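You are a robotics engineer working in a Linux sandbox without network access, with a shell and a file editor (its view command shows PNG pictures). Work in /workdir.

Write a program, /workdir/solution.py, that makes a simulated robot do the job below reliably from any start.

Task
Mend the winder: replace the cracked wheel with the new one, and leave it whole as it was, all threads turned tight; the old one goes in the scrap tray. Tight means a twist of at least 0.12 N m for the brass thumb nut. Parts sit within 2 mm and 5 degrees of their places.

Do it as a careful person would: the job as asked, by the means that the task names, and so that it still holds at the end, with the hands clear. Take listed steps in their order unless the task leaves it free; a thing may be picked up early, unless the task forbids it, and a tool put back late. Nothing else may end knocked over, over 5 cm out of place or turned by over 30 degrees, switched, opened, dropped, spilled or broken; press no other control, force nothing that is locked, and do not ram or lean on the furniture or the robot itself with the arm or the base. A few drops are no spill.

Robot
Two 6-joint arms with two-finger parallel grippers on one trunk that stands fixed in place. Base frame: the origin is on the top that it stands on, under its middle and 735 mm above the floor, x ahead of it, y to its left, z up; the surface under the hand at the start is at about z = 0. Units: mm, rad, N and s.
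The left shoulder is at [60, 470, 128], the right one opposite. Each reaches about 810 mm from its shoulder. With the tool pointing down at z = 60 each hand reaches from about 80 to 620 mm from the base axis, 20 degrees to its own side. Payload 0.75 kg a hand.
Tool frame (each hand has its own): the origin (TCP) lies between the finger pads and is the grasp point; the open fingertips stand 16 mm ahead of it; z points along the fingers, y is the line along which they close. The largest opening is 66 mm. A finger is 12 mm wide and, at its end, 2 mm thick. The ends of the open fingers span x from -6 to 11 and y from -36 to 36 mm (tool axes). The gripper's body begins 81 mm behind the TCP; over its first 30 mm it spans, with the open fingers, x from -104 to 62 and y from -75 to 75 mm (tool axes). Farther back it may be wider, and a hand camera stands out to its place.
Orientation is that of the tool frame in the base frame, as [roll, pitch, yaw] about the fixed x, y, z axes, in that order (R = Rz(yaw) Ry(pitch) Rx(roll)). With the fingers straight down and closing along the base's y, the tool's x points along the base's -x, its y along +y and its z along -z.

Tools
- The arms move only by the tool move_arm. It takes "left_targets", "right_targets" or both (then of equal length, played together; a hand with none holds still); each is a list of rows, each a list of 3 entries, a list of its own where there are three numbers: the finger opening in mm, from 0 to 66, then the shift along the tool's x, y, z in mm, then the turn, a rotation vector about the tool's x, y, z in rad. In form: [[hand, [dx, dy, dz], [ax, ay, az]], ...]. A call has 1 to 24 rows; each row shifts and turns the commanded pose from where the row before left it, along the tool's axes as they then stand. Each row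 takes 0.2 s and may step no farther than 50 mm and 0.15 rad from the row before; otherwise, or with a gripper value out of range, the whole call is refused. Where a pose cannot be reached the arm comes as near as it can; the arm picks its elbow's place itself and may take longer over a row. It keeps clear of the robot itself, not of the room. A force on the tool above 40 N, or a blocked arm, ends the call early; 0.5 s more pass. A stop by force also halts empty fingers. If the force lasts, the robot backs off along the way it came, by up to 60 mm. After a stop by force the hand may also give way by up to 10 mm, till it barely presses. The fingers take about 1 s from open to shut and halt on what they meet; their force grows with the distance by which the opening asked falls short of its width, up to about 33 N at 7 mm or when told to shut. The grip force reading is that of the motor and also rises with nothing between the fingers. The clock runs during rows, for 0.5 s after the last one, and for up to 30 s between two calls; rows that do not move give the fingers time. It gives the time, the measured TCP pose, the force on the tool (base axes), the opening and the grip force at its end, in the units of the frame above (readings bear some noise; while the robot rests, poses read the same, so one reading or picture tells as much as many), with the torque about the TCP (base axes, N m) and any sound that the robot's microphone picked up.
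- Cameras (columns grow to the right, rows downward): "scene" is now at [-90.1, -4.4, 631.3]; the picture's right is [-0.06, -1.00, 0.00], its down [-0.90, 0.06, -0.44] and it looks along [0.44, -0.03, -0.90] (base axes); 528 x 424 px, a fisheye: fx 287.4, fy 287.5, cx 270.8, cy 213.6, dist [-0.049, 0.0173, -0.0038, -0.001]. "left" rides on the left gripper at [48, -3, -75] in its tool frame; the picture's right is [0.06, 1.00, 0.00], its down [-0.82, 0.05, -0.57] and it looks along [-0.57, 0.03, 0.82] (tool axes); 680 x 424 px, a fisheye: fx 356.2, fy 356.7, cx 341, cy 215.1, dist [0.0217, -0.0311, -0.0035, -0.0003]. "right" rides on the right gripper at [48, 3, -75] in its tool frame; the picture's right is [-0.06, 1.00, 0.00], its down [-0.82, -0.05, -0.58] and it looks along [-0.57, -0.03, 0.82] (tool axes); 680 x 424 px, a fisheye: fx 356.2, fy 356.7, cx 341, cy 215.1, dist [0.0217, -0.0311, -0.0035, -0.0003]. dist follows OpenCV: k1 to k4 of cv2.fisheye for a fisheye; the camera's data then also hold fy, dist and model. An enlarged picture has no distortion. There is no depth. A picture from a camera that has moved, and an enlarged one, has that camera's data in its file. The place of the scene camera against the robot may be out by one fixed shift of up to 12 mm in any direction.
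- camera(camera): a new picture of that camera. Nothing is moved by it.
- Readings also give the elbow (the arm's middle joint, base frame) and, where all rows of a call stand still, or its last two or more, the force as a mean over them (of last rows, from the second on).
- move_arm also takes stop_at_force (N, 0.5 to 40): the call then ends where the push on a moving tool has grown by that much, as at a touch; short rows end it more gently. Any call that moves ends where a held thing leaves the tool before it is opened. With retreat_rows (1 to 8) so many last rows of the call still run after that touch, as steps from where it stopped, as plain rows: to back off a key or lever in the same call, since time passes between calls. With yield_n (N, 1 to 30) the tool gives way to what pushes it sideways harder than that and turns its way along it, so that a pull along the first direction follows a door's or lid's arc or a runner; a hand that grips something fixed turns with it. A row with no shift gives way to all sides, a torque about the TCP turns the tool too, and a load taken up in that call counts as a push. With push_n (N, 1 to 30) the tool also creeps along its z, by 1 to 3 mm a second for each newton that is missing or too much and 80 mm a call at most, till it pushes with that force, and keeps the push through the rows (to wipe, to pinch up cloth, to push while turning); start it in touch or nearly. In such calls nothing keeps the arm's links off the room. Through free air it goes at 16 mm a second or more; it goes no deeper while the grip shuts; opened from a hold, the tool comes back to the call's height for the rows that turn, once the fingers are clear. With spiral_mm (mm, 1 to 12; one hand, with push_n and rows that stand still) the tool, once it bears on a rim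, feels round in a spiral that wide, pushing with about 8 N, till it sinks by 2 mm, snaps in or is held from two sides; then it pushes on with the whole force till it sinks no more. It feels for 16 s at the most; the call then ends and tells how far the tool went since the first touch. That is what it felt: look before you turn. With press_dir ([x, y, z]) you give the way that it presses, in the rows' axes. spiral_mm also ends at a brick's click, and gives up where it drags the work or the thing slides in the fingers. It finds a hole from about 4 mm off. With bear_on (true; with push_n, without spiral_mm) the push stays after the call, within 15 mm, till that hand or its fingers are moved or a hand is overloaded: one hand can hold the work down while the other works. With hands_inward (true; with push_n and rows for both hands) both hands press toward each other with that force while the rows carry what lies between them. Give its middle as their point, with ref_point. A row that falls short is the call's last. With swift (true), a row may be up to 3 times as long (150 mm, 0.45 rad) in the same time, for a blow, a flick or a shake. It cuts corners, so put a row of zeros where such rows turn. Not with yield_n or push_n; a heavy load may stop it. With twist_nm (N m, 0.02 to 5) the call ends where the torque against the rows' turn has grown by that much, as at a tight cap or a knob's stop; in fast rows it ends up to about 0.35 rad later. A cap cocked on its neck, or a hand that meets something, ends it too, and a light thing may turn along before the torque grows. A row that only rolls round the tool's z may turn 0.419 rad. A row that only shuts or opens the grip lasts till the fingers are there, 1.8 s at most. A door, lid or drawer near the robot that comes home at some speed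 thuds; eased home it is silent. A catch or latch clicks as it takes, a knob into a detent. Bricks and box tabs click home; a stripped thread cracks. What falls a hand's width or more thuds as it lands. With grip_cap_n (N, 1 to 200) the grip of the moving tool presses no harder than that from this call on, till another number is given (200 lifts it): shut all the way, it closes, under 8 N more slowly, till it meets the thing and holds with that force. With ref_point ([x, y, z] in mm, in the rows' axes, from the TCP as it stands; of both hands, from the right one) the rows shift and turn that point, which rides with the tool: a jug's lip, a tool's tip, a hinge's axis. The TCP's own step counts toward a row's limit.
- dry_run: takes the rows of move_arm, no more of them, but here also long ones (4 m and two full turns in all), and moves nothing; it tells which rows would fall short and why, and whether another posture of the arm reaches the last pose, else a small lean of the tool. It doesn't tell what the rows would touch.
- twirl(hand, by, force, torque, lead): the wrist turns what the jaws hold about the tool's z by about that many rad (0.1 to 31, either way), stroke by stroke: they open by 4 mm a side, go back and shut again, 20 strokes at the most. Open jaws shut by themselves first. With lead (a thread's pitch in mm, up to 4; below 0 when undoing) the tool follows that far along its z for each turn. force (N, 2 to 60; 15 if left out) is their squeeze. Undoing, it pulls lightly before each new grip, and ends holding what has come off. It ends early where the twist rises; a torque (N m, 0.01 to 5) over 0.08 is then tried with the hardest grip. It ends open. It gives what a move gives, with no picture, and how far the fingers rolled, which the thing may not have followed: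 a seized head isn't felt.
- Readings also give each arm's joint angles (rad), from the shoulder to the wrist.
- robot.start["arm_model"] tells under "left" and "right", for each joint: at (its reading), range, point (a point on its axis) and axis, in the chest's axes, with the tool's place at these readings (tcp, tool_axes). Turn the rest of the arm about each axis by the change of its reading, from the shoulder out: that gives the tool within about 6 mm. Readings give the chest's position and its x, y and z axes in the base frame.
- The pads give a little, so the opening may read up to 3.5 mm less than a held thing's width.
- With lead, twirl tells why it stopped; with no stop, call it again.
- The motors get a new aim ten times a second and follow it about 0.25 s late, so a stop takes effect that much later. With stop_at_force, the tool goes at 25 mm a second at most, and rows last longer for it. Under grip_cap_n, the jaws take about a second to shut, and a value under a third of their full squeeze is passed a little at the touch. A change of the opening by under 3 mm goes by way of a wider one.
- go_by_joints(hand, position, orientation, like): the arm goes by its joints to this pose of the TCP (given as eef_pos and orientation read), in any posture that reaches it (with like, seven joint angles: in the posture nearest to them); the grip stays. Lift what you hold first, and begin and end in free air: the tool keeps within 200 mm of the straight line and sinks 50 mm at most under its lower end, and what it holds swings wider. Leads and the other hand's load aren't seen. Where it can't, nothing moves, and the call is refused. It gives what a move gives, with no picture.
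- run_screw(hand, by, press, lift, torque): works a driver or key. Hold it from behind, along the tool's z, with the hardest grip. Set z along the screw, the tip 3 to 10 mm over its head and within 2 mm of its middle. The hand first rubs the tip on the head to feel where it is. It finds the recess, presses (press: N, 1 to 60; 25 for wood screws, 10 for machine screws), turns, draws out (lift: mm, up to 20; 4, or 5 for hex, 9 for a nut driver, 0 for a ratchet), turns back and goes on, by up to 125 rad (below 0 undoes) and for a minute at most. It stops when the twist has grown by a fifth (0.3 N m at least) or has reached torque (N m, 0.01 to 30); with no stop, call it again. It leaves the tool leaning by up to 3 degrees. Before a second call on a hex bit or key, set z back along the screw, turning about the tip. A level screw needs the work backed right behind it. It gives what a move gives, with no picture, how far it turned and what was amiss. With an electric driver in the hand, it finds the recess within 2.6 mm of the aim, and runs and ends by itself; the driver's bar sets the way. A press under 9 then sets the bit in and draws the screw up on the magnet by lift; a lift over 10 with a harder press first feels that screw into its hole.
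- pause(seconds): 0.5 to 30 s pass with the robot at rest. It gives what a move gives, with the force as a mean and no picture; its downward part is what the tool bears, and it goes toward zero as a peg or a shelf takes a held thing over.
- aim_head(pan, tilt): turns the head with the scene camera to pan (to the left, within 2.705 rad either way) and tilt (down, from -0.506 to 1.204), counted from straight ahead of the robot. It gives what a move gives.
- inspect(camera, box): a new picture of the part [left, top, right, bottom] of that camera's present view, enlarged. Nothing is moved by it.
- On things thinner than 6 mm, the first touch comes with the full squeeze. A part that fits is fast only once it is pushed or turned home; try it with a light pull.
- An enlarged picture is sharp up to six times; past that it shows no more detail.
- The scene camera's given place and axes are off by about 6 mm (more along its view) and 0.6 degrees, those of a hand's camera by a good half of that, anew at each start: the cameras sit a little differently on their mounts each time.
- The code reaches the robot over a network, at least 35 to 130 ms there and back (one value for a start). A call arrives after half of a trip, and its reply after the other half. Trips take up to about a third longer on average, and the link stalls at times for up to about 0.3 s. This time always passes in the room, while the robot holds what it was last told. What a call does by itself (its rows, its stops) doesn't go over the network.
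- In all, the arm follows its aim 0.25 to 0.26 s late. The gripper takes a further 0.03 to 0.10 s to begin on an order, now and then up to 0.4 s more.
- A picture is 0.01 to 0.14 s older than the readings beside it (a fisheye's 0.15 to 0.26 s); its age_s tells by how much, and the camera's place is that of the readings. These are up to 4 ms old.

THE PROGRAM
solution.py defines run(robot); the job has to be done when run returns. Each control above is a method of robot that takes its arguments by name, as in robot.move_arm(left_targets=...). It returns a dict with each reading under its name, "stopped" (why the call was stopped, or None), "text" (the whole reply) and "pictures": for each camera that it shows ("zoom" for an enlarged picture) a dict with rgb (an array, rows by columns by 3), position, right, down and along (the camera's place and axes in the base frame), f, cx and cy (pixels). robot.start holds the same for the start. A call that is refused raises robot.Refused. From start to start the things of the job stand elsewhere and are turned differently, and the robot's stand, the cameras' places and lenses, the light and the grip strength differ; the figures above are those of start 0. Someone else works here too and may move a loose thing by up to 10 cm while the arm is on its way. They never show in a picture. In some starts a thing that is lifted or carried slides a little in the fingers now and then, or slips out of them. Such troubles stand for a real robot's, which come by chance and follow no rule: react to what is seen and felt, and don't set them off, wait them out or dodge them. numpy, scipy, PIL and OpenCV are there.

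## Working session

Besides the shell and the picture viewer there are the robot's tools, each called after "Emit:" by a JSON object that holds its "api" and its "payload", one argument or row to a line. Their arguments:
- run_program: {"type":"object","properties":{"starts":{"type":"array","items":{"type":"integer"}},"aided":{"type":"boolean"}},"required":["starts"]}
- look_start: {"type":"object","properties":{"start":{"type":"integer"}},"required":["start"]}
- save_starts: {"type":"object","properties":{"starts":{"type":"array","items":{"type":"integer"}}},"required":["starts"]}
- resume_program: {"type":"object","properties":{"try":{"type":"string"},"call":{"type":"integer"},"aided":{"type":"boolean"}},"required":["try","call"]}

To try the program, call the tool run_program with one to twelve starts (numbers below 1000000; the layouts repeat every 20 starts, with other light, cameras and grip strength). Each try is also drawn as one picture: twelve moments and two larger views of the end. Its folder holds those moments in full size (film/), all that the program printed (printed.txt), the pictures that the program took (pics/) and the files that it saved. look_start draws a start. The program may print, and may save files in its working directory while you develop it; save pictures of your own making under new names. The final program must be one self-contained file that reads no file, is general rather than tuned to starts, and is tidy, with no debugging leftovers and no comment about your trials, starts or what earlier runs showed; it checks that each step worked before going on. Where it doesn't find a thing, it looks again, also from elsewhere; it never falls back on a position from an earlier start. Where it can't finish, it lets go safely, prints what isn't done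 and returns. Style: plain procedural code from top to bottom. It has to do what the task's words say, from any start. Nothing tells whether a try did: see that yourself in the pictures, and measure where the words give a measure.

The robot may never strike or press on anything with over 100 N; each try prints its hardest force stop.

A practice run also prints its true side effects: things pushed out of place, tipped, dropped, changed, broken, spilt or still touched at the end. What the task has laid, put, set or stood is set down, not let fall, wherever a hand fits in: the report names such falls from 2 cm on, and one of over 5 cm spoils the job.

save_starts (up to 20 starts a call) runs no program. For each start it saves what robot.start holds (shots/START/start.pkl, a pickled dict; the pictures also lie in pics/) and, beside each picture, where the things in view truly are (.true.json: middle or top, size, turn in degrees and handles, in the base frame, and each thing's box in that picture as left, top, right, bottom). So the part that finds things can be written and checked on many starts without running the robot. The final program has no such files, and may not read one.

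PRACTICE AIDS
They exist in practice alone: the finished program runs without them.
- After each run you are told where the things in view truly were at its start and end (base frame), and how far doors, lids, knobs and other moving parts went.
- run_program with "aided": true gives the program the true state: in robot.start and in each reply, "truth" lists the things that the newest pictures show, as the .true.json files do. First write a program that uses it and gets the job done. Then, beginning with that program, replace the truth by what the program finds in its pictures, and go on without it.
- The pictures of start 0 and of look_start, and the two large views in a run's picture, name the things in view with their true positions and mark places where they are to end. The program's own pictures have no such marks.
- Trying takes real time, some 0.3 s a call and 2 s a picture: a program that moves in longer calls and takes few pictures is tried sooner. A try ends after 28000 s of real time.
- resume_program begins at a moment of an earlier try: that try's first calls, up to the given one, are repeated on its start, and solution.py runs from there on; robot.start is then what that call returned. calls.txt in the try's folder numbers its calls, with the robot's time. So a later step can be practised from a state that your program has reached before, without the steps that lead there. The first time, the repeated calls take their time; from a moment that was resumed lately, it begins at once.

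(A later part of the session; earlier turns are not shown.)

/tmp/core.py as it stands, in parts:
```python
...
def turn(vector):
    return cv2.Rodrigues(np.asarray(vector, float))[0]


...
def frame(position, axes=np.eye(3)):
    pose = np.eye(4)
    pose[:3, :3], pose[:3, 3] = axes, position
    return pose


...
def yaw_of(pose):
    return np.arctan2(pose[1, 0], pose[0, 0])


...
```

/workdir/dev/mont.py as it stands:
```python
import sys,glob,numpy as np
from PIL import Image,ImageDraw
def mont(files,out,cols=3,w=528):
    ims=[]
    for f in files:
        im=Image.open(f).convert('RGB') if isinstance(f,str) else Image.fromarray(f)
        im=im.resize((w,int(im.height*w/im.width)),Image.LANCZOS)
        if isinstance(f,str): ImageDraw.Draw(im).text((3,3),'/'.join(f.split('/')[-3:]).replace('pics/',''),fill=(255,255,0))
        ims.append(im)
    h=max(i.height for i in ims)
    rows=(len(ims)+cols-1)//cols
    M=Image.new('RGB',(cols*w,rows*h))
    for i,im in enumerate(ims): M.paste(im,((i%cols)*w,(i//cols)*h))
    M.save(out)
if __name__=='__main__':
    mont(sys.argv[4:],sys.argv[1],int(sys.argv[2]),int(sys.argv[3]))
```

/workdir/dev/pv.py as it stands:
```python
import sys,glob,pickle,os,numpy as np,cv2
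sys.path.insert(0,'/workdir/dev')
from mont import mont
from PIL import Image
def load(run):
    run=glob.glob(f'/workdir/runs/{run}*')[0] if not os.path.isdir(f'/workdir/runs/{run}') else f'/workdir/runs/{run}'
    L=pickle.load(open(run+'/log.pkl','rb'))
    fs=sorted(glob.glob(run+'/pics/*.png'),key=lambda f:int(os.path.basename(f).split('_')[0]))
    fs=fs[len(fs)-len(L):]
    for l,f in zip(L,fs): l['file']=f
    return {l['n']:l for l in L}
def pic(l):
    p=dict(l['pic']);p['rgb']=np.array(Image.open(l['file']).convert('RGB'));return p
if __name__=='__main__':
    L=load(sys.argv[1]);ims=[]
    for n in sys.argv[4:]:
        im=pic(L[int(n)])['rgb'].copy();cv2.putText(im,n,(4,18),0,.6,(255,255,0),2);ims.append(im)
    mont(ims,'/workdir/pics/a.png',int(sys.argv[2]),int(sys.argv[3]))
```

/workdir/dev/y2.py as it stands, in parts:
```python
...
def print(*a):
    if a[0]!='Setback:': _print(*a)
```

```bash
cd /workdir && python - <<'E'
import json,glob,numpy as np,sys
sys.path.insert(0,'dev')
from off import *
for f in sorted(glob.glob('runs/024_start1022/pics/*_right.json')):
    n=int(f.split('/')[-1][:3])
    if n<280: continue
    j=json.load(open(f));C=frame(j['position'],np.array([j['right'],j['down'],j['along']]).T)
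    M=frame([48.0,2.85,-74.6],turn([0,0,0.0598])@turn([0,-0.6125,0])@turn([0,0,np.pi/2]));T=C@inv(M)
    print(n,T[:3,3].round(),np.degrees(T[:2,2]).round(),'%.0f'%np.degrees(yaw_of(T)),end=' | ')
E
echo; tail -42 runs/024_start1022/calls.txt | awk '{printf "%s %s %s; ",$1,$2,substr($4,1,3)}'; echo; awk '/nut on/{f=1} f' runs/025_start1022/log.txt | grep "twist_nm\|bench(\|1r g16" | sed 's/  */ /g; s/,//g; s/{.*}/TW/; s/row .*//; s/new(.*//' | cut -c1-100 | tail -24
```

```text
283 [226.  23. 133.] [ 4. -4.] -88 | 286 [227.  27. 122.] [ 4. -3.] -87 | 289 [228.  25.  83.] [ 3. -3.] -87 | 293 [228.  25.  73.] [ 3. -2.] -87 | 304 [226.  23.  75.] [ 3. -3.] -87 | 309 [218. -37. 116.] [ 3. -2.] -88 | 313 [220. -40. 106.] [ 3. -2.] -88 | 324 [221. -38. 102.] [ 3. -2.] -88 | 327 [221. -38. 100.] [ 3. -2.] -88 | 331 [220. -38.  95.] [ 3. -2.] -88 | 336 [221. -39.  94.] [ 3. -2.] 38 | 342 [220. -38.  96.] [ 3. -3.] 44 | 350 [220. -37.  96.] [ 5. -3.] 41 | 354 [220. -39.  95.] [ 5. -2.] 40 | 363 [220. -37.  95.] [ 4. -2.] 38 | 366 [219. -39.  94.] [ 3. -3.] 43 | 374 [221. -38.  94.] [ 3. -3.] 38 | 377 [220. -38.  94.] [ 3. -3.] 38 | 385 [220. -40.  94.] [ 3. -4.] 38 | 388 [219. -38.  93.] [ 3. -3.] 41 | 396 [220. -40.  92.] [ 4. -3.] 38 | 400 [218. -42.  92.] [ 3. -3.] 43 | 411 [218. -42.  93.] [ 4. -4.] 40 | 414 [220. -41.  93.] [ 4. -3.] 42 | 423 [219. -41.  95.] [ 3. -2.] 37 | 426 [219. -42.  93.] [ 3. -3.] 43 | 436 [219. -41.  91.] [ 3. -3.] -133 | 
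364 386.4 ins; 365 387.7 mov; 366 388.4 mov; 367 389.6 mov; 368 396.7 mov; 369 402.1 mov; 370 403.0 mov; 371 404.0 mov; 372 407.2 mov; 373 407.2 cam; 374 407.4 ins; 375 408.3 mov; 376 408.4 cam; 377 408.5 ins; 378 409.4 mov; 379 410.6 mov; 380 416.0 mov; 381 421.4 mov; 382 422.6 mov; 383 423.6 mov; 384 426.8 mov; 385 426.8 cam; 386 427.0 ins; 387 428.5 mov; 388 428.6 cam; 389 428.8 ins; 390 430.0 mov; 391 431.1 mov; 392 436.5 mov; 393 439.1 mov; 394 439.9 mov; 395 441.2 mov; 396 442.2 mov; 397 442.2 cam; 398 442.4 ins; 399 444.7 mov; 400 446.1 mov; 401 449.1 mov; 402 449.9 mov; 403 450.9 aim; 404 451.0 cam; 405 451.1 ins; 
 #306 328.30 1r g16 [0. 0. 0.] L [207.9 -10.7 98.1] F [0.6 -5.0 2.6] Tz 0.06 w 24.80 28.10 
 #307 331.50 13r g16 [0. 0. 0.] L TW [207.2 -10.2 97.6] F [-2.0 0.5 -0.6] Tz 0.07 w 24.80 28.40 
 #310 cam left bench(217 -9 51 -118 0) 
 #320 342.30 1r g16 [0. 0. 0.] L [207.9 -9.0 95.9] F [1.6 -6.0 -0.1] Tz -0.04 w 24.40 27.80 
 #321 346.30 13r g16 [0. 0. 0.] L TW [204.9 -6.9 95.3] F [-1.9 -2.4 0.1] Tz 0.07 w 24.40 28.00 
 #324 cam left bench(215 -6 51 -120 0) 
 #332 355.40 1r g16 [0. 0. 0.] L [206.2 -7.3 96.4] F [0.3 -2.0 0.4] Tz 0.06 w 24.80 28.40 
 #333 358.60 13r g16 [0. 0. 0.] L TW [204.8 -7.2 95.8] F [1.3 -4.2 -0.3] Tz 0.07 w 24.80 28.30 
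 #336 cam left bench(214 -6 51 -120 0) 
 #344 367.90 1r g16 [0. 0. 0.] L [205.8 -7.4 96.7] F [0.8 3.9 0.2] Tz -0.07 w 24.40 27.60 
 #345 371.10 13r g16 [0. 0. 0.] L TW [205.5 -7.5 96.3] F [0.8 -1.5 -0.3] Tz 0.07 w 24.40 27.30 
 #359 382.60 1r g16 [0. 0. 0.] L [205.8 -6.9 96.5] F [-0.3 -0.4 0.0] Tz -0.01 w 24.80 28.60 
 #360 390.40 24r g16 [0. 0. 0.] L TW [205.7 -8.4 96.2] F [-0.6 0.0 0.4] Tz 0.05 w 24.80 28.80 
 #361 395.80 24r g16 [0. 0. 0.] L TW [204.6 -7.3 95.9] F [1.3 -2.2 1.0] Tz 0.09 w 24.80 28.60 
 #362 396.80 2r g16 [0. 0. 0.] L TW [204.7 -7.2 95.9] F [-1.0 0.1 -0.4] Tz 0.09 w 24.80 29.00 
 #374 407.10 1r g16 [0. 0. 0.] L [205.1 -7.9 96.2] F [-1.1 1.9 0.4] Tz 0.03 w 24.40 26.90 
 #375 412.50 24r g16 [0. 0. 0.] L TW [205.2 -7.3 96.0] F [0.2 -2.8 3.4] Tz 0.07 w 24.40 27.40 
 #376 417.90 24r g16 [0. 0. 0.] L TW [205.5 -7.8 95.7] F [-0.9 -1.3 0.5] Tz 0.12 w 24.40 27.70 
 #377 419.10 3r g16 [0. 0. 0.] L TW [205.5 -7.8 95.6] F [-1.6 0.9 0.3] Tz 0.04 w 24.40 27.20 
 #386 427.00 1r g16 [0. 0. 0.] L [205.6 -6.8 95.8] F [1.6 -5.5 -0.1] Tz 0.04 w 24.80 28.50 
 #387 432.40 24r g16 [0. 0. 0.] L TW [204.9 -8.0 95.7] F [0.4 -7.1 -0.2] Tz 0.12 w 24.80 28.00 
 #388 436.20 24r g16 [0. 0. 0.] L TW [205.8 -4.9 95.2] F [0.3 1.3 1.5] Tz -0.17 w 24.40 26.80 
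 #389 437.00 1r g16 [0. 0. 0.] L [205.9 -4.7 95.2] F [-0.1 1.2 1.5] Tz 0.37 w 24.40 26.50 
 #392 cam left bench(213 -5 51 -121 0) 
```

```bash
cd /workdir && ls && cat dev/final.sh && diff -r src old/src_024 && echo same && ls runs | tail -20 && wc -l src/*.py
```

```text
dev
old
pics
runs
shots
solution.py
src
start0
#!/bin/bash
cd /workdir; cat src/[a-d]_*.py | grep -v '^ *\(log\|checkpoint\|undo_test\)(\|#dbg$' > solution.py; python -m py_compile solution.py && rm -rf __pycache__
awk 'length>120{print "long", NR}' solution.py; python -m pyflakes solution.py 2>/dev/null; wc -l solution.py; date
same
023_start143
023_start145
023_start147
023_start148
023_start150
023_start151
023_start154
023_start156
023_start159
024_start1004
024_start1006
024_start1009
024_start1012
024_start1013
024_start1015
024_start1017
024_start1018
024_start1022
024_start1031
025_start1022
  132 src/a_geom.py
  197 src/b_arm.py
  352 src/c_vis.py
  781 src/d_job.py
 1462 total
```

```bash
cd /workdir && dev/final.sh && cmp solution.py old/final_024.py && echo identical; cat src/d_job.py
```

```text
1440 solution.py
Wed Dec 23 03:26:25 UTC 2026
identical
# ---------------------------------------------------------------- looking

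def park(arm):
    """Bring the empty hand up and to its own side, out of the scene camera's way, with the upper arm upright."""
    point = np.array([360.0, 290.0 * arm["sign"], 220.0])
    tool = tool_pose(arm)
    if norm(tool[:3, 3] - point) > 40:
        if tool[2, 3] < CLEAR_HEIGHT:
            move_to(arm, raised(tool, 25), 8.0)
            move_to(arm, raised(tool, CLEAR_HEIGHT + 25 - tool[2, 3]), 25.0)
        arm["grip"] = 66.0
        move_to(arm, frame(point, pointing_down(easy_yaw(arm, point))))
        send(arm, [arm["aim"]])


def travel(arm, goal, height=CLEAR_HEIGHT, stride=30.0):
    """Go up to this height, across and down to the goal; a hand that leans far is righted for the way."""
    tool = tool_pose(arm)
    up, over = (raised(pose, max(height - pose[2, 3], 0)) for pose in (tool, goal))
    if tool[2, 3] < height - 3:
        move_to(arm, up, stride / 2)
    for pose in (up, over):
        if pose[2, 2] > -0.87 and norm(difference(goal, tool)[3:]) > 1:
            move_to(arm, frame(pose[:3, 3], pointing_down(yaw_of(pose))), stride)
    move_to(arm, over, stride)
    if goal[2, 3] < height - 3:
        move_to(arm, goal, stride / 2)


def calibrate_mounts(job):
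    """Measure each hand camera's place, against another background if need be."""
    for arm in job["arms"]:
        best = 0.4
        for swing in (0.0, 0.8, -1.6):
            roll(arm, swing)
            mount, quality = fit_mount(take_picture(job["robot"], arm["side"]), arm["mount"], arm["width"])
            log('mount', quality, mount[:3, 3])
            if quality > best:
                arm["mount"], best = mount, quality
            if best > 0.7:
                break


def view_bench(job, pan):
    """An enlarged picture of the bench by the scene camera, with the hands out of the way."""
    for arm in job["arms"]:
        park(arm)
    job["robot"].aim_head(pan=pan, tilt=1.1)
    picture = take_picture(job["robot"], "scene")
    return enlarged(picture, apply(inv(picture["camera"]), BENCH), 150)[0]


def survey(job):
    """Find the winder, the tray and the mat."""
    for pan in PANS:
        picture = view_bench(job, pan)
        camera = picture["camera"]
        winder, score = match(picture, camera, winder_pattern, 125, BENCH, 220, 3.0, np.arange(0, 2 * np.pi, 0.06))
        tray, tray_score = match(picture, camera, tray_pattern, 85, BENCH + UP * TRAY_FLOOR, 360, 3.0,
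                                 np.arange(0, np.pi, 0.07))
        log('survey', score, tray_score, winder[:2, 3], np.degrees(yaw_of(winder)), tray[:2, 3])
        if score > 0.03:
            view = fit_outlines(picture, inv(camera) @ winder, winder_outlines(apply(inv(winder), camera[:3, 3])),
                                [5, 5, 0.01, 1e-4, 1e-4, 0.1], np.zeros(3), (8, 4))[0]
            job["winder"] = camera @ view
        if tray_score > 0.3:
            job["tray"] = tray
        if score > 0.03 and tray_score > 0.3:
            break
    # Once seen, they keep their places while a fallen part hides their marks; the hand cameras check them.
    require("winder" in job and "tray" in job, "the winder and the scrap tray were not both found")
    job["bench"] = picture
    map_mat(job, picture)
    spare, score = search_picture(job, NEW_WHEEL, picture, camera)
    job["spare"] = spare if score > NEW_WHEEL["match"] else None


def map_mat(job, picture):
    """Note the mat's far end and the spots on it that are clear."""
    bare = cv2.distanceTransform(np.uint8(cv2.medianBlur(picture["blue"], 5) > 0.5), cv2.DIST_L2, 5)
    rows, columns = np.nonzero(bare > 4)
    mat = on_level(picture, picture["camera"], np.c_[columns, rows], MAT_TOP)
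    room = bare[rows, columns] * apply(inv(picture["camera"]), mat)[:, 2] / picture["f"]
    near = norm(mat - job["winder"][:3, 3], axis=1) < 300
    require(near.any(), "the mat was not found")
    clear = np.round(mat[near & (room >= min(40, room[near].max())), :2] / 20) * 20
    job["mat_end"] = np.percentile(mat[near, 0], 99) + 10
    job["clearing"] = [frame([*spot, MAT_TOP]) for spot in np.unique(clear, axis=0)]


def from_winder(job, points):
    """How far the points lie outside the winder's footprint."""
    x, y, _ = np.moveaxis(apply(inv(job["winder"]), points), -1, 0)
    return outside_box(x, y, BODY_X, BODY_Y)


def place_on_winder(job, point):
    return frame(apply(job["winder"], point))


def on_spindle(job, place):
    return norm(place[:2, 3] - job["winder"][:2, 3]) < 9 and place[2, 3] < SPINDLE_TIP - 1


def hide_capstan(job, picture, camera):
    """Take the capstan's brass out of the picture, so that it isn't mistaken for the nut's."""
    capstan = apply(inv(camera) @ job["winder"], [(*CAPSTAN[:2], z) for z in np.arange(50, CAPSTAN[3], 4)])
    for point, pixel in zip(capstan, to_pixels(picture, capstan)):
        for colour, value in (("brass", 0), ("gold", 0.35)):
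            cv2.circle(picture[colour], pixel.astype(int).tolist(), int(9 * picture["f"] / norm(point)), value, -1)


def search_picture(job, part, picture, camera, pattern=part_pattern, yaws=(0.0,)):
    """The place on the spindle, on the winder or round it that looks most like the part, and its score."""
    hide_capstan(job, picture, camera)

    def at_spindle(spots):
        return 1.0 * (norm(spots[..., :2] - job["winder"][:2, 3], axis=-1) < 7)

    def on_plate(spots):
        return 0.85 * (from_winder(job, spots) < 0)

    def on_bench(spots):
        sight = spots + (camera[:3, 3] - spots) * (PLATE_TOP - MAT_TOP - PART_HEIGHT) / camera[2, 3]
        unhidden = np.minimum(from_winder(job, spots), from_winder(job, sight)) > 0
        return 0.7 * unhidden * (spots[..., 0] < job["mat_end"] + 60)

    regions = ((part["seat"] + 3, at_spindle), (PLATE_TOP + 3, on_plate), (MAT_TOP, on_bench))
    place, score = max((match(picture, camera, pattern(part), 44, BENCH + UP * level, 380, 2.0, yaws, weight)
                        for level, weight in regions), key=lambda found: found[1])
    log('search', part["name"], len(yaws), score, place[:3, 3])
    return levelled(place), score


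def views_of_bench(job):
    """Pictures with their cameras: that of the last survey, then with the head turned, then by the hands."""
    for pan in PANS:
        picture = view_bench(job, pan) if pan else job["bench"]
        yield picture, picture["camera"]
    for arm in job["arms"]:
        take_bearings(job, arm)
        x, y = job["winder"][:2, 3] * [1, arm["sign"]]
        for ahead, aside in ((x, y + 50), (job["mat_end"] - 20, 90), (320, 230), (170, 120)):
            point = np.array([ahead, aside * arm["sign"], 210])
            travel(arm, frame(point, pointing_down(easy_yaw(arm, point))))
            send(arm, [arm["aim"]])
            yield take_picture(job["robot"], arm["side"]), tool_pose(arm) @ arm["mount"]
        park(arm)


def look_for(job, part):
    """Roughly where the part is: in the first view that shows it lying, or else where most views show it standing."""
    sightings = []
    for picture, camera in views_of_bench(job):
        place, score = search_picture(job, part, picture, camera)
        if score > part["match"]:
            break
        sightings.append(search_picture(job, part, picture, camera, standing_pattern, np.arange(0, np.pi, 0.32)))
    else:
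        votes = [sum(score * ramp(norm(other - place), 80, 0) for other, score in sightings) for place, _ in sightings]
        require(max(votes) > 0.6, "the %s was not found" % part["name"])
        place = sightings[np.argmax(votes)][0]
    for arm in job["arms"]:
        park(arm)
    return place


def locate_hand(job, arm, picture, doubt):
    """Correct the hand's pose by the winder in its picture; False if that isn't seen well enough."""
    view = fit_winder(picture, inv(tool_pose(arm) @ arm["mount"]) @ job["winder"], doubt, job["mounted"])
    if view is not None:
        note_tool_pose(arm, job["winder"] @ inv(view) @ inv(arm["mount"]))
    return view is not None


def take_bearings(job, arm):
    """Unless it is known, look down on the winder to learn how far the arm's readings are off."""
    point = apply(job["winder"], UP * 170)
    for swing in (0.0, 0.7, -0.7):
        if not arm["located"]:
            arm.update(shift=np.zeros(3), offsets=np.zeros(6))
            travel(arm, frame(point, pointing_down(easy_yaw(arm, point) + swing)) @ frame([20, 0, 0]))
            send(arm, [arm["aim"]])
            arm["located"] = locate_hand(job, arm, take_picture(job["robot"], arm["side"]), 40.0)
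    require(arm["located"], "the %s hand's camera does not show the winder" % arm["side"])


def glance(job, arm):
    """A picture by the hand camera; over the winder it also corrects the hand's pose."""
    picture = take_picture(job["robot"], arm["side"])
    tool = inv(job["winder"]) @ tool_pose(arm)
    if norm(tool[:2, 3]) < 25 and on_spindle(job, arm["place"]):
        found = any(locate_hand(job, arm, picture, doubt) for doubt in (6.0, 20.0, 1.5))
        require(found, "the winder is not where it was")
    elif outside_box(*tool[:2, 3], BODY_X, BODY_Y) < 0 and tool[2, 3] > 105 and tool[2, 2] < -0.85:
        locate_hand(job, arm, picture, 6.0)
    return picture


def see_part(job, arm, reach=10):
    """Measure the place of the part that the open hand is at."""
    for _ in range(2):
        picture = glance(job, arm)
        place, arm["upturned"] = fit_part(picture, tool_pose(arm) @ arm["mount"], arm["part"], arm["place"], reach,
                                          [reach / 2] * 3 + [0.15, 0.15, 1e-3])
        log('see', arm["part"]["name"][:3] + '!' * int(arm["upturned"]), np.array(picture["part fit"]), *(() if place is None else (apply(inv(job["winder"]), place[:3, 3]), np.degrees(place[:2, 2]))))
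        if place is not None:
            arm["place"] = levelled(place)
            return
    require(False, "the %s is not where it was expected" % arm["part"]["name"])


def see_fallen(job, arm):
    """Measure the place of the part ahead of the open hand, however it lies."""
    picture, part = glance(job, arm), arm["part"]
    camera, spot = tool_pose(arm) @ arm["mount"], apply(arm["place"], UP * PART_HEIGHT / 2)
    spot[2] = PLATE_TOP if spot[2] > PLATE_TOP else MAT_TOP
    fingers = [apply(inv(arm["mount"]), finger_points(arm["width"], side, 55)) for side in (1, -1)]
    hide_capstan(job, picture, camera)
    place = fit_fallen(picture, camera, part, spot, fingers)
    centre = apply(arm["place"] if place is None else place, UP * PART_HEIGHT / 2)
    level = PLATE_TOP if from_winder(job, centre) < 4 else MAT_TOP
    if level != spot[2]:  # at the winder's edge, a far view can mistake the one level for the other
        spot = on_level(picture, camera, to_pixels(picture, apply(inv(camera), centre)), level)
        place = fit_fallen(picture, camera, part, spot, fingers)
    require(place is not None, "the %s is not where it was expected" % part["name"])
    arm["place"] = place
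    if tilt_of(place) < STEEP:
        centre = apply(place, UP * PART_HEIGHT / 2)
        sight = (centre - camera[:3, 3]) / norm(centre - camera[:3, 3])
        for axes in (place[:3, :3], turn(sight * np.pi) @ place[:3, :3], np.eye(3)):  # these have much the same outline
            guess = backed(frame(centre, axes), PART_HEIGHT / 2)
            fine, _ = fit_part(picture, camera, part, guess, 10, [8, 8, 8, 0.15, 0.15, 1e-3])
            log('  guess', np.degrees(tilt_of(guess)), np.array(picture["part fit"]))
            if fine is not None:
                arm["place"] = levelled(fine)
                break
    log('see fallen', arm["place"] is not place, apply(inv(job["winder"]) @ arm["place"], UP * 7), np.degrees(tilt_of(place)), np.degrees(tilt_of(arm["place"])))


def see_held(job, arm):
    """Measure how the part sits in the fingers."""
    for _ in range(2):
        require(holds(arm), "the %s has left the fingers" % arm["part"]["name"])
        picture = glance(job, arm)
        held, _ = fit_part(picture, arm["mount"], arm["part"], arm["held"], 10, [4, 1, 4, 0.02, 0.15, 1e-3])
        log('held', np.array(picture["part fit"]), *(() if held is None else (held[:3, 3], np.degrees(held[:2, 2]), 'at', apply(inv(job["winder"]), (tool_pose(arm) @ held)[:3, 3]))))
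        if held is not None:
            arm["held"] = held
            return
    require(False, "the %s is not seen in the fingers" % arm["part"]["name"])


def tray_has_moved(job, arm):
    """Whether the hand camera shows the tray elsewhere than it was; its new place is noted."""
    tray, score = match(glance(job, arm), tool_pose(arm) @ arm["mount"], tray_pattern, 85, job["tray"][:3, 3], 120, 2.0,
                        np.arange(0, np.pi, 0.1))
    log('tray', score, tray[:3, 3] - job["tray"][:3, 3])
    moved = score > 0.12 and norm(tray[:3, 3] - job["tray"][:3, 3]) > 32
    if moved:
        job["tray"] = tray
    return moved


# ---------------------------------------------------------------- planning grasps

def grasp_pose(part, place, yaw, lean):
    return place @ frame(UP * PART_HEIGHT / 2, pointing_down(yaw, lean)) @ frame([-part["pad"], 0, -11 - 3 * abs(lean)])


def opening_for(part):
    return 2 * part["radius"] + 14


def finger_points(opening, side, length):
    """Points on so much of one finger, in the tool's frame."""
    return [(x, side * (opening / 2 + y), FINGER_REACH - h) for h in np.arange(0, length, 8)
            for x in (-1.3 - 0.168 * h, 4, 9.6 + 0.237 * h) for y in (0, 2 + 0.309 * h)]


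@cache
def hand_points(opening):
    """Points on the fingers, and a little outside the gripper's body, its camera and the wrist."""
    body = np.mgrid[-110:68:9j, -80:80:8j, -111:-75:2j].reshape(3, -1).T
    wrist = np.mgrid[-40:40:2j, -40:40:2j, -240:-160:3j].reshape(3, -1).T
    return np.vstack([finger_points(opening, 1, 81), finger_points(opening, -1, 81), body, wrist,
                      [(70, y, -58) for y in (-25, 0, 25)]])


def awkwardness(job, arm, part, tool, opening=None):
    """How badly the open hand, at this pose, is hemmed in by the things round the part, or is out of reach."""
    points = apply(tool, hand_points(opening or opening_for(part)))
    x, y, z = apply(inv(job["winder"]), points).T
    others = [] if part is NUT else [(*NUT_REST[:2], NUT["radius"], PLATE_TOP + PART_HEIGHT)]
    if norm(tool[:2, 3] - job["winder"][:2, 3]) > 15:
        others += [(0, 0, 4, SPINDLE_TIP)] + [(0, 0, NEW_WHEEL["radius"], NUT["seat"] + 3)] * (part is NUT)
    if part is not NEW_WHEEL and job["spare"] is not None:
        others.append((*apply(inv(job["winder"]), job["spare"][:3, 3])[:2], 26, MAT_TOP + PART_HEIGHT))
    gaps = [(np.hypot(x - px, y - py) - radius)[z < top + 1] for px, py, radius, top in (*POSTS, *others)]
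    gaps.append(outside_box(x, y, BODY_X, BODY_Y)[z < BODY_TOP - BODY_ROUNDING])
    gaps.append(abs(outside_box(*apply(inv(job["tray"]), points).T[:2], TRAY_X, TRAY_Y) + 2)[z < TRAY_RIM + 3] - 2)
< truncated lines 305-422 >
...aw"] = best_yaw(job, arm, arm["part"], arm["place"], arm["lean"])
    require(cost < 6, "the fingers have no room round the %s" % arm["part"]["name"])
    move_to(arm, backed(planned_grasp(arm), 45), 16.0)
    see_part(job, arm, 12)
    move_to(arm, backed(planned_grasp(arm), 18), 9.0)


def reach_for(job, part, place, target):
    """Bring an open hand that can take the part to the target to it, and down unless it stands; returns its arm."""
    arm = plan_transfer(job, part, place, target)
    hover(job, arm)
    if tilt_of(arm["place"]) < STEEP and tilt_of(inv(place) @ arm["place"]) > 0.17:
        park(arm)
        arm = plan_transfer(job, part, arm["place"], target)
        hover(job, arm)
    if tilt_of(arm["place"]) < STEEP:
        come_near(job, arm)
    return arm


def close_in(job, arm):
    """Centre the open fingers on the part and shut them."""
    part = arm["part"]
    for across in (1.0, 0.7):
        see_part(job, arm)
        goal = raised(planned_grasp(arm), max(MAT_TOP - 1 - arm["place"][2, 3], 0))
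        if on_spindle(job, arm["place"]):  # the fingertips keep off the wheel under the nut, and reach below a wheel
            goal = raised(goal, max(NUT["seat"] + 3.5 - arm["place"][2, 3], 0) if part is NUT else -2)
        settle(arm, goal, across, 1.8)
    require(norm(difference(goal, tool_pose(arm))[:3]) < 6, "the fingers did not get round the %s" % part["name"])
    set_grip(arm, 2 * part["radius"] - SQUEEZE)
    arm["held"] = inv(tool_pose(arm)) @ arm["place"] @ frame(np.zeros(3), turn(UP * arm["yaw"]))
    arm["held"][1, 3] = 0
    require(holds(arm), "the fingers missed the %s" % part["name"])


def lift_out(job, arm):
    """Raise the held part slowly, so that it comes straight off the spindle or out from between other things."""
    start, level = tool_pose(arm), held_place(arm)[2, 3]
    for _ in range(2):
        move_to(arm, raised(start, 10), 4.0)
        see_held(job, arm)
        if held_place(arm)[2, 3] > level + 4:
            return move_to(arm, raised(start, 20 if level < THREAD_START else 12), 5.0)
    move_to(arm, raised(tool_pose(arm), -10), 4.0)
    set_grip(arm, opening_for(arm["part"]))
    require(False, "the %s does not come up" % arm["part"]["name"])


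def carrying_pose(arm, place):
    return place @ frame(np.zeros(3), turn(UP * arm["yaw"])) @ inv(arm["held"])


def carry_over(job, arm, place):
    """Carry the held part, no higher than the things on the way require, till it is over the place."""
    arm["yaw"] = best_yaw(job, arm, arm["part"], place, arm["lean"])[1]
    way, berth = np.linspace(held_place(arm)[:3, 3], place[:3, 3], 40), arm["part"]["radius"] + 25
    x, y, _ = apply(inv(job["winder"]), way).T
    tops = [top for px, py, radius, top in POSTS if np.hypot(x - px, y - py).min() < radius + berth]
    tops.append(SPINDLE_TIP if from_winder(job, way).min() < berth else TRAY_RIM)
    goal = carrying_pose(arm, raised(place, max(tops) + 11 - place[2, 3]))
    travel(arm, goal, goal[2, 3], 18.0)


def touch_down(arm, goal):
    """Lower the hand in small steps to about the goal, till what is below bears its part."""
    idle = push_on(arm)
    for height in np.arange(4, -12, -3):
        move_to(arm, raised(goal, height), 3.0)
        if push_on(arm) > idle + 4 or tool_pose(arm)[2, 3] > goal[2, 3] + height + 4:
            return


def set_down(job, arm, place):
    """Lower the held part till the place below it bears it, and let go."""
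    for height in (25, 10):
        see_held(job, arm)
        move_to(arm, raised(carrying_pose(arm, place), height), 3 + height / 3)
    touch_down(arm, carrying_pose(arm, place))
    set_grip(arm, opening_for(arm["part"]) - 4)
    arm["place"] = place
    move_to(arm, backed(tool_pose(arm), 30), 7.0)


def lay_flat(job, arm, top=np.zeros(3)):
    """Take the standing part under the hand and lean it over onto the mat, with the face that looks toward top up."""
    part = arm["part"]
    move_to(arm, backed(plan_top_grasp(job, arm)[0], 55), 12.0)
    see_fallen(job, arm)
    require(tilt_of(arm["place"]) >= STEEP, "the %s does not stand after all" % part["name"])
    grasp, width = plan_top_grasp(job, arm)
    require(effort(job, arm, grasp, width) < 6, "the fingers have no room round the %s" % part["name"])
    arm["held"] = inv(grasp) @ arm["place"]
    goal = plan_laying(job, arm, width, top)
    log('lay', width, effort(job, arm, grasp, width), effort(job, arm, goal, width), goal[:3, 3])
    arm.update(grip=width + 14, place=frame(grasp[:3, 3]))
    move_to(arm, backed(grasp, 15 + width / 2), 12.0)
    settle(arm, grasp, 2.0, 2.5)
    set_grip(arm, width - SQUEEZE)
    require(holds(arm), "the fingers missed the %s" % part["name"])
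    move_to(arm, raised(grasp, 15), 5.0)
    travel(arm, raised(goal, 22), CLEAR_HEIGHT + part["radius"], 18.0)
    move_to(arm, raised(goal, 10), 4.0)
    touch_down(arm, goal)
    set_grip(arm, width + 9)
    move_to(arm, backed(tool_pose(arm), 35), 5.0)


def turn_over(job, arm):
    """Right the upturned part that the hand is at: stand it on its rim, then lay it down on its other face."""
    part = arm["part"]
    if best_yaw(job, arm, part, arm["place"], TURNING_LEAN)[0] > 0.8 or tilt_of(arm["place"]) > 0.1:
        site = clear_site(job, arm, TURNING_LEAN)
        close_in(job, arm)
        lift_out(job, arm)
        carry_over(job, arm, site)
        set_down(job, arm, site)
    place = arm["place"]
    park(arm)
    arm = min(job["arms"], key=lambda arm: best_yaw(job, arm, part, place, TURNING_LEAN)[0]
              + plan_standing(job, arm, part)[0])
    arm.update(part=part, place=place, lean=TURNING_LEAN, yaw=best_yaw(job, arm, part, place, TURNING_LEAN)[1])
    cost, stand, yaw = plan_standing(job, arm, part)
    log('turning', best_yaw(job, arm, part, place, TURNING_LEAN)[0], cost, arm['side'], stand[:3, 3], np.degrees(yaw), len(job["clearing"]))
    require(cost < 6, "there is no room to turn the %s over" % part["name"])
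    hover(job, arm)
    come_near(job, arm)
    close_in(job, arm)
    lift_out(job, arm)
    arm["yaw"] = yaw
    travel(arm, raised(carrying_pose(arm, stand), 40), stride=18.0)
    set_down(job, arm, stand)
    travel(arm, frame(stand[:3, 3] + UP * 85, pointing_down(easy_yaw(arm, stand[:3, 3]))))
    see_fallen(job, arm)
    if tilt_of(arm["place"]) >= STEEP:
        lay_flat(job, arm, -stand[:3, 2])


def fetch(job, part, target):
    """Find the part, see that it lies right side up, and bring a hand down to it; returns its arm."""
    for _ in range(4):
        arm = reach_for(job, part, look_for(job, part), target)
        if tilt_of(arm["place"]) >= STEEP:
            lay_flat(job, arm)
        elif arm["upturned"]:
            turn_over(job, arm)
        else:
            return arm
        survey(job)
    require(False, "the %s does not come to lie right side up" % part["name"])


def put_on_spindle(job, arm, level):
    """Guide the held part down the spindle to this height; where it catches, slide it to the middle."""
    arm["place"] = place_on_winder(job, UP * level)
    carry_over(job, arm, arm["place"])
    for height, across in ((SPINDLE_TIP + 7, 1.0), (SPINDLE_TIP + 5, 0.5)):
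        see_held(job, arm)
        settle(arm, carrying_pose(arm, raised(arm["place"], height - level)), across, 3.0)
    for _ in range(30):
        miss = difference(arm["place"], held_place(arm))
        if miss[2] > -1.5:
            return set_grip(arm, opening_for(arm["part"]) - 2)
        if push_on(arm) < (14 if norm(miss[:2]) < 0.4 else 5):
            move_to(arm, raised(tool_pose(arm), max(miss[2] - 1.5, -4.5)), 2.5)
        miss = difference(arm["place"], held_place(arm))
        if norm(miss[:2]) > 0.2:
            nudge(arm, miss[:3] / max(1, norm(miss[:2]) / 2), np.eye(3))
        see_held(job, arm)
    require(False, "the %s does not go down the spindle" % arm["part"]["name"])


def let_go(job, arm):
    """After a setback, put down what the hand still holds, unless the spindle bears it, and open the fingers."""
    part = arm["part"]
    if part and arm["grip"] < 2 * part["radius"]:
        try:
            if holds(arm) and not on_spindle(job, held_place(arm)):
                rest = tipped(part, clear_site(job, arm, 0.0), 0, tilt_of(held_place(arm)))
                goal = frame(apply(rest - held_place(arm), UP * PART_HEIGHT / 2)) @ tool_pose(arm)
                travel(arm, raised(goal, 10), CLEAR_HEIGHT + part["radius"], 18.0)
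                touch_down(arm, goal)
        finally:
            set_grip(arm, opening_for(part) - 4)


# ---------------------------------------------------------------- the nut's thread

def grip_for_stroke(job, arm, swing):
    """Turn the open hand back to this swing of the wrist and grip the nut anew."""
    require(arm["lean"] == 0, "the hand is not upright over the nut")
    set_grip(arm, opening_for(NUT))
    roll(arm, swing - wrist_turn(arm))
    arm["yaw"] = easy_yaw(arm, arm["place"][:3, 3]) + swing
    close_in(job, arm)


def unscrew(job, arm):
    """Undo the nut stroke by stroke till a small lift shows that it is free."""
    for count in range(1, 14):
        grip_for_stroke(job, arm, -SWING)
        if count == 1:
            roll(arm, 0.5, 0.1)
        roll(arm, SWING - wrist_turn(arm))
        if count * 2 * SWING > (THREAD_START - NUT["seat"]) * 2 * np.pi or arm["place"][2, 3] > THREAD_START:
            move_to(arm, raised(tool_pose(arm), 5), 3.0)
            see_held(job, arm)
            if held_place(arm)[2, 3] > THREAD_START + 2:
                return
    require(False, "the nut does not come off")


def lean_on_nut(job, arm):
    """Turn on in small steps; returns the greatest twist that the nut bears while it is well in the fingers."""
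    twist = 0.0
    for _ in range(7):
        roll(arm, -0.05)
        send(arm, [arm["aim"]] * 4)
        if arm["width"] < 2 * NUT["radius"] - 3:
            break
        twist = max(twist, twist_on(arm) - np.median(job["idle twists"] or 0.1))
        log('twist', twist)
        if twist > TWIST_WANTED:
            break
    return twist


def screw_home(job, arm):
    """Turn the nut down stroke by stroke till it is seated and tight; returns the twist."""
    for _ in range(14):
        grip_for_stroke(job, arm, SWING)
        low = arm["place"][2, 3] < NUT["seat"] + 2.2
        twist = 0.0
        if roll(arm, -SWING - wrist_turn(arm), 0.1 if low else 0.4, twist_nm=TWIST_LEAST):
            if not low:
                job["idle twists"].append(twist_on(arm))
        elif low:
            twist = lean_on_nut(job, arm)
        if twist > TWIST_LEAST:
            set_grip(arm, opening_for(NUT))
            see_part(job, arm)
            if arm["place"][2, 3] < NUT["seat"] + 1.2:
                return twist
    require(False, "the nut does not come tight on its seat")


# ---------------------------------------------------------------- the job

def put_nut_aside(job):
    rest = place_on_winder(job, NUT_REST)
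    arm = fetch(job, NUT, rest)
    if on_spindle(job, arm["place"]):
        unscrew(job, arm)
    else:
        close_in(job, arm)
    lift_out(job, arm)
    carry_over(job, arm, rest)
    set_down(job, arm, rest)
    see_part(job, arm)


def in_tray(job, place):
    x, y, _ = apply(inv(job["tray"]), place[:3, 3])
    return outside_box(x, y, TRAY_X, TRAY_Y) < 2 - OLD_WHEEL["radius"]


def scrap_old_wheel(job):
    if job["setbacks"] > 3 and in_tray(job, look_for(job, OLD_WHEEL)):
        return print("The cracked wheel has slipped into the tray and could not be laid straight.")
    arm = fetch(job, OLD_WHEEL, job["tray"])
    close_in(job, arm)
    job["mounted"] = None
    lift_out(job, arm)
    for _ in range(3):
        carry_over(job, arm, job["tray"])
        if not tray_has_moved(job, arm):
            break
    set_down(job, arm, job["tray"])
    see_part(job, arm)
    require(tilt_of(arm["place"]) < 0.2, "the cracked wheel leans on the tray's rim")
    survey(job)
    require(in_tray(job, look_for(job, OLD_WHEEL)), "the cracked wheel is not in the tray")


def fit_new_wheel(job):
    arm = fetch(job, NEW_WHEEL, place_on_winder(job, UP * NEW_WHEEL["seat"]))
    if not seated(job, arm):
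        close_in(job, arm)
        lift_out(job, arm)
        put_on_spindle(job, arm, NEW_WHEEL["seat"])
        see_part(job, arm)
        require(seated(job, arm), "the new wheel is not on its seat")
    job["mounted"] = NEW_WHEEL


def seated(job, arm):
    place = arm["place"]
    return on_spindle(job, place) and place[2, 3] < arm["part"]["seat"] + 2 and tilt_of(place) < 0.08


def put_nut_on(job):
    start = place_on_winder(job, UP * THREAD_START)
    arm = fetch(job, NUT, start)
    if not on_spindle(job, arm["place"]):
        close_in(job, arm)
        lift_out(job, arm)
        put_on_spindle(job, arm, THREAD_START)
        if arm["lean"]:
            survey(job)
            arm = fetch(job, NUT, start)
    checkpoint(job, 'nut on ' + arm["side"])
    job["twist"] = screw_home(job, arm)
    undo_test(job, arm)


def check_tray(job):
    if not in_tray(job, look_for(job, OLD_WHEEL)):
        scrap_old_wheel(job)


def attempt(job, step):
    """Try the step, and after a setback let go, look anew and try again; True once it has worked."""
    job["failures"] = []
    for setbacks in range(ATTEMPTS):
        job["setbacks"] = setbacks
        try:
            for arm in job["arms"]:
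                let_go(job, arm)
                if setbacks % 3 == 2:
                    arm["located"] = False
            checkpoint(job, 'STEP ' + step.__name__)
            survey(job)
            step(job)
            return True
        except (RuntimeError, ValueError, job["robot"].Refused) as trouble:
            print("Setback:", trouble)
            log('SETBACK', trouble)
            job["failures"] += [tool_pose(arm) for arm in job["arms"]]
    return False


def run(robot):
    job = {"robot": robot, "arms": [make_arm(robot, side) for side in ("left", "right")], "mounted": OLD_WHEEL,
           "idle twists": []}
    steps = [(calibrate_mounts, "find the winder and the scrap tray"),
             (put_nut_aside, "take the thumb nut off"),
             (scrap_old_wheel, "lay the cracked wheel in the scrap tray"),
             (fit_new_wheel, "seat the new wheel"),
             (put_nut_on, "put the thumb nut back and turn it tight"),
             (check_tray, "check the scrap tray")]
    while steps and attempt(job, steps[0][0]):
        steps.pop(0)
    for _, words in steps:
        print("Not done:", words)
    for arm in job["arms"]:
        for _ in range(2):
            try:
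                let_go(job, arm)
                park(arm)
            except (RuntimeError, ValueError, robot.Refused) as trouble:
                print("The %s hand is not clear yet: %s" % (arm["side"], trouble))
    if not steps:
        print("The winder is mended, its nut tight with about %.2f N m." % job["twist"])
```

```bash
cd /workdir && sed -n 303,425p src/d_job.py
```

```text
    gaps.append((job["mat_end"] + 25 + 0.7 * z - points[:, 0])[z > 50])  # the leaflet that leans behind the mat
    gaps.append(z[z < 0])
    crowding = sum((1 - gap.min(initial=14) / 14) ** 2 - gap.min(initial=0) / 3 for gap in gaps)
    strain = max(overreach(arm, raised(tool, 35)), 0) / 4 + 10 * max(abs(wrist_bend(arm, tool) - 1.25) - 0.9, 0)
    failures = sum(norm(tool[:3, :3] - pose[:3, :3]) < 0.7 and norm(tool - pose) < 90 for pose in job["failures"])
    return crowding + strain + abs(tool[2, 1]) + 0.5 * failures


def best_yaw(job, arm, part, place, lean):
    """The cost of the best yaw for the hand round the part at this place, and that yaw."""
    easy, now = easy_yaw(arm, place[:3, 3]), wrist_turn(arm)
    return min((awkwardness(job, arm, part, grasp_pose(part, place, easy + swing, lean)) + 0.05 * abs(swing - now),
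                easy + swing) for swing in np.linspace(-2.2, 2.2, 45))


def tipped(part, site, yaw, angle):
    """The part's pose when it rests on its rim at this site, tipped by this angle toward yaw."""
    height = part["radius"] * np.sin(angle) + PART_HEIGHT / 2 * abs(np.cos(angle))
    return backed(frame(site[:3, 3] + UP * height, turn(turn(UP * yaw)[:, 1] * angle)), PART_HEIGHT / 2)


def plan_standing(job, arm, part):
    """The cost of the best way for this hand to stand the part on its rim on the mat, the part's pose and the yaw."""
    angle = 1.4 if part is NUT else np.pi / 2  # the nut stands so low that the hand's camera would meet the mat
    options = []
    for site, swing in product(job["clearing"], np.linspace(-2.1, 2.1, 15)):
        yaw = easy_yaw(arm, site[:3, 3]) + swing
        stand = tipped(part, site, yaw, angle)
        tool = grasp_pose(part, stand, yaw, TURNING_LEAN)
        options.append((sum(awkwardness(job, arm, part, backed(tool, distance)) for distance in (0, 30)), stand, yaw))
    return min(options, key=lambda option: option[0])


def effort(job, arm, tool, width):
    """What it costs to hold the part, by this width, with the hand at this pose."""
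    swing = wrapped(yaw_of(tool) - easy_yaw(arm, tool[:3, 3]))
    return awkwardness(job, arm, arm["part"], tool, width + 14) + tool[2, 2] + 0.1 * swing ** 4


def plan_top_grasp(job, arm):
    """The best grasp from above of a standing part, by its faces or across its rim: tool pose and width."""
    place, radius, options = arm["place"], arm["part"]["radius"], []
    facing = np.arctan2(place[1, 2], place[0, 2])
    for quarter, *leans in product(range(4), (0, 0.2, -0.2), (0, 0.3, -0.3)):
        rise, width = (radius - 10, PART_HEIGHT - 1) if quarter % 2 else (0, 2 * radius)
        spot = apply(place, UP * PART_HEIGHT / 2 - rise * turn(UP * facing)[:, 0])
        axes = pointing_down(facing + quarter * np.pi / 2) @ turn([*leans, 0])
        options.append((frame(spot, axes) @ frame([-4, 0, 8 - FINGER_REACH]), width))
    return min(options, key=lambda option: effort(job, arm, *option))


def plan_laying(job, arm, width, top):
    """The best tool pose at which the part, held standing, leans far over on the mat, its face toward top up."""
    held, options = arm["held"], []
    axis = held[:3, 2] * ([0, 1, 0] if width < PART_HEIGHT else [1, 0, 1])
    hinge = np.sign(np.cross(UP, axis))
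    for site, swing, lean in product(job["clearing"], np.linspace(-1.5, 1.5, 7), (0.72, -0.72)):
        if lean * (arm["place"][:3, 2] @ top) >= 0:
            centre = apply(tipped(arm["part"], site, 0, np.pi / 2 - lean), UP * PART_HEIGHT / 2)
            axes = pointing_down(easy_yaw(arm, centre) + swing) @ turn(hinge * (lean + np.arcsin(axis[2])))
            options.append(frame(centre, axes) @ frame(apply(held, UP * PART_HEIGHT / 2) * [-1, 0, -1]))
    return min(options, key=lambda tool: effort(job, arm, tool, width))


def clear_site(job, arm, lean):
    """A clear spot of the mat that suits the hand at this lean."""
    return min(job["clearing"], key=lambda site: best_yaw(job, arm, arm["part"], site, lean)[0]
               + norm(site - tool_pose(arm)) / 500)


def plan_transfer(job, part, source, target):
    """The arm that best takes the part from the source to the target, with its grasp noted in it."""
    options = []
    for arm in job["arms"]:
        for lean in (0.0,) if part is NUT and on_spindle(job, source) else LEANS:
            (cost, yaw), (end_cost, _) = (best_yaw(job, arm, part, place, lean) for place in (source, target))
            distance = norm(shoulder(arm) - job["winder"][:3, 3])
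            options.append((cost + end_cost + abs(lean) + distance / 1000, arm, lean, yaw))
    cost, arm, lean, yaw = min(options, key=lambda option: option[0])
    log('plan', cost, arm['side'], lean, np.degrees(yaw))
    require(cost < 8, "no hand can get at the %s" % part["name"])
    arm.update(part=part, place=source, lean=lean, yaw=yaw)
    return arm


# ---------------------------------------------------------------- handling

def planned_grasp(arm):
    return grasp_pose(arm["part"], arm["place"], arm["yaw"], arm["lean"])


def holds(arm):
    return arm["grip"] < 2 * arm["part"]["radius"] and -5.5 < arm["width"] - arm["grip"] - SQUEEZE < 2.5


def held_place(arm):
    return tool_pose(arm) @ arm["held"]


def hover(job, arm):
    """Bring the open hand to some way behind its grasp, and find the part from there."""
    take_bearings(job, arm)
    arm["grip"] = opening_for(arm["part"])
    travel(arm, backed(planned_grasp(arm), max(70, 95 - arm["place"][2, 3])))
    picture = glance(job, arm)
    place, _ = fit_part(picture, tool_pose(arm) @ arm["mount"], arm["part"], arm["place"], 30,
                        [15, 15, 15, 0.15, 0.15, 1e-3])
    log('hover', np.array(picture["part fit"]), *(() if place is None else (apply(inv(job["winder"]), place[:3, 3]), np.degrees(place[:2, 2]))))
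    if place is not None and tilt_of(inv(arm["place"]) @ place) < 0.17:
        arm["place"] = levelled(place)
    else:
        see_fallen(job, arm)


def come_near(job, arm):
    """Bring the open hand down till its fingertips are just over the part."""
    cost, arm["yaw"] = best_yaw(job, arm, arm["part"], arm["place"], arm["lean"])
    require(cost < 6, "the fingers have no room round the %s" % arm["part"]["name"])
    move_to(arm, backed(planned_grasp(arm), 45), 16.0)
    see_part(job, arm, 12)
    move_to(arm, backed(planned_grasp(arm), 18), 9.0)
```

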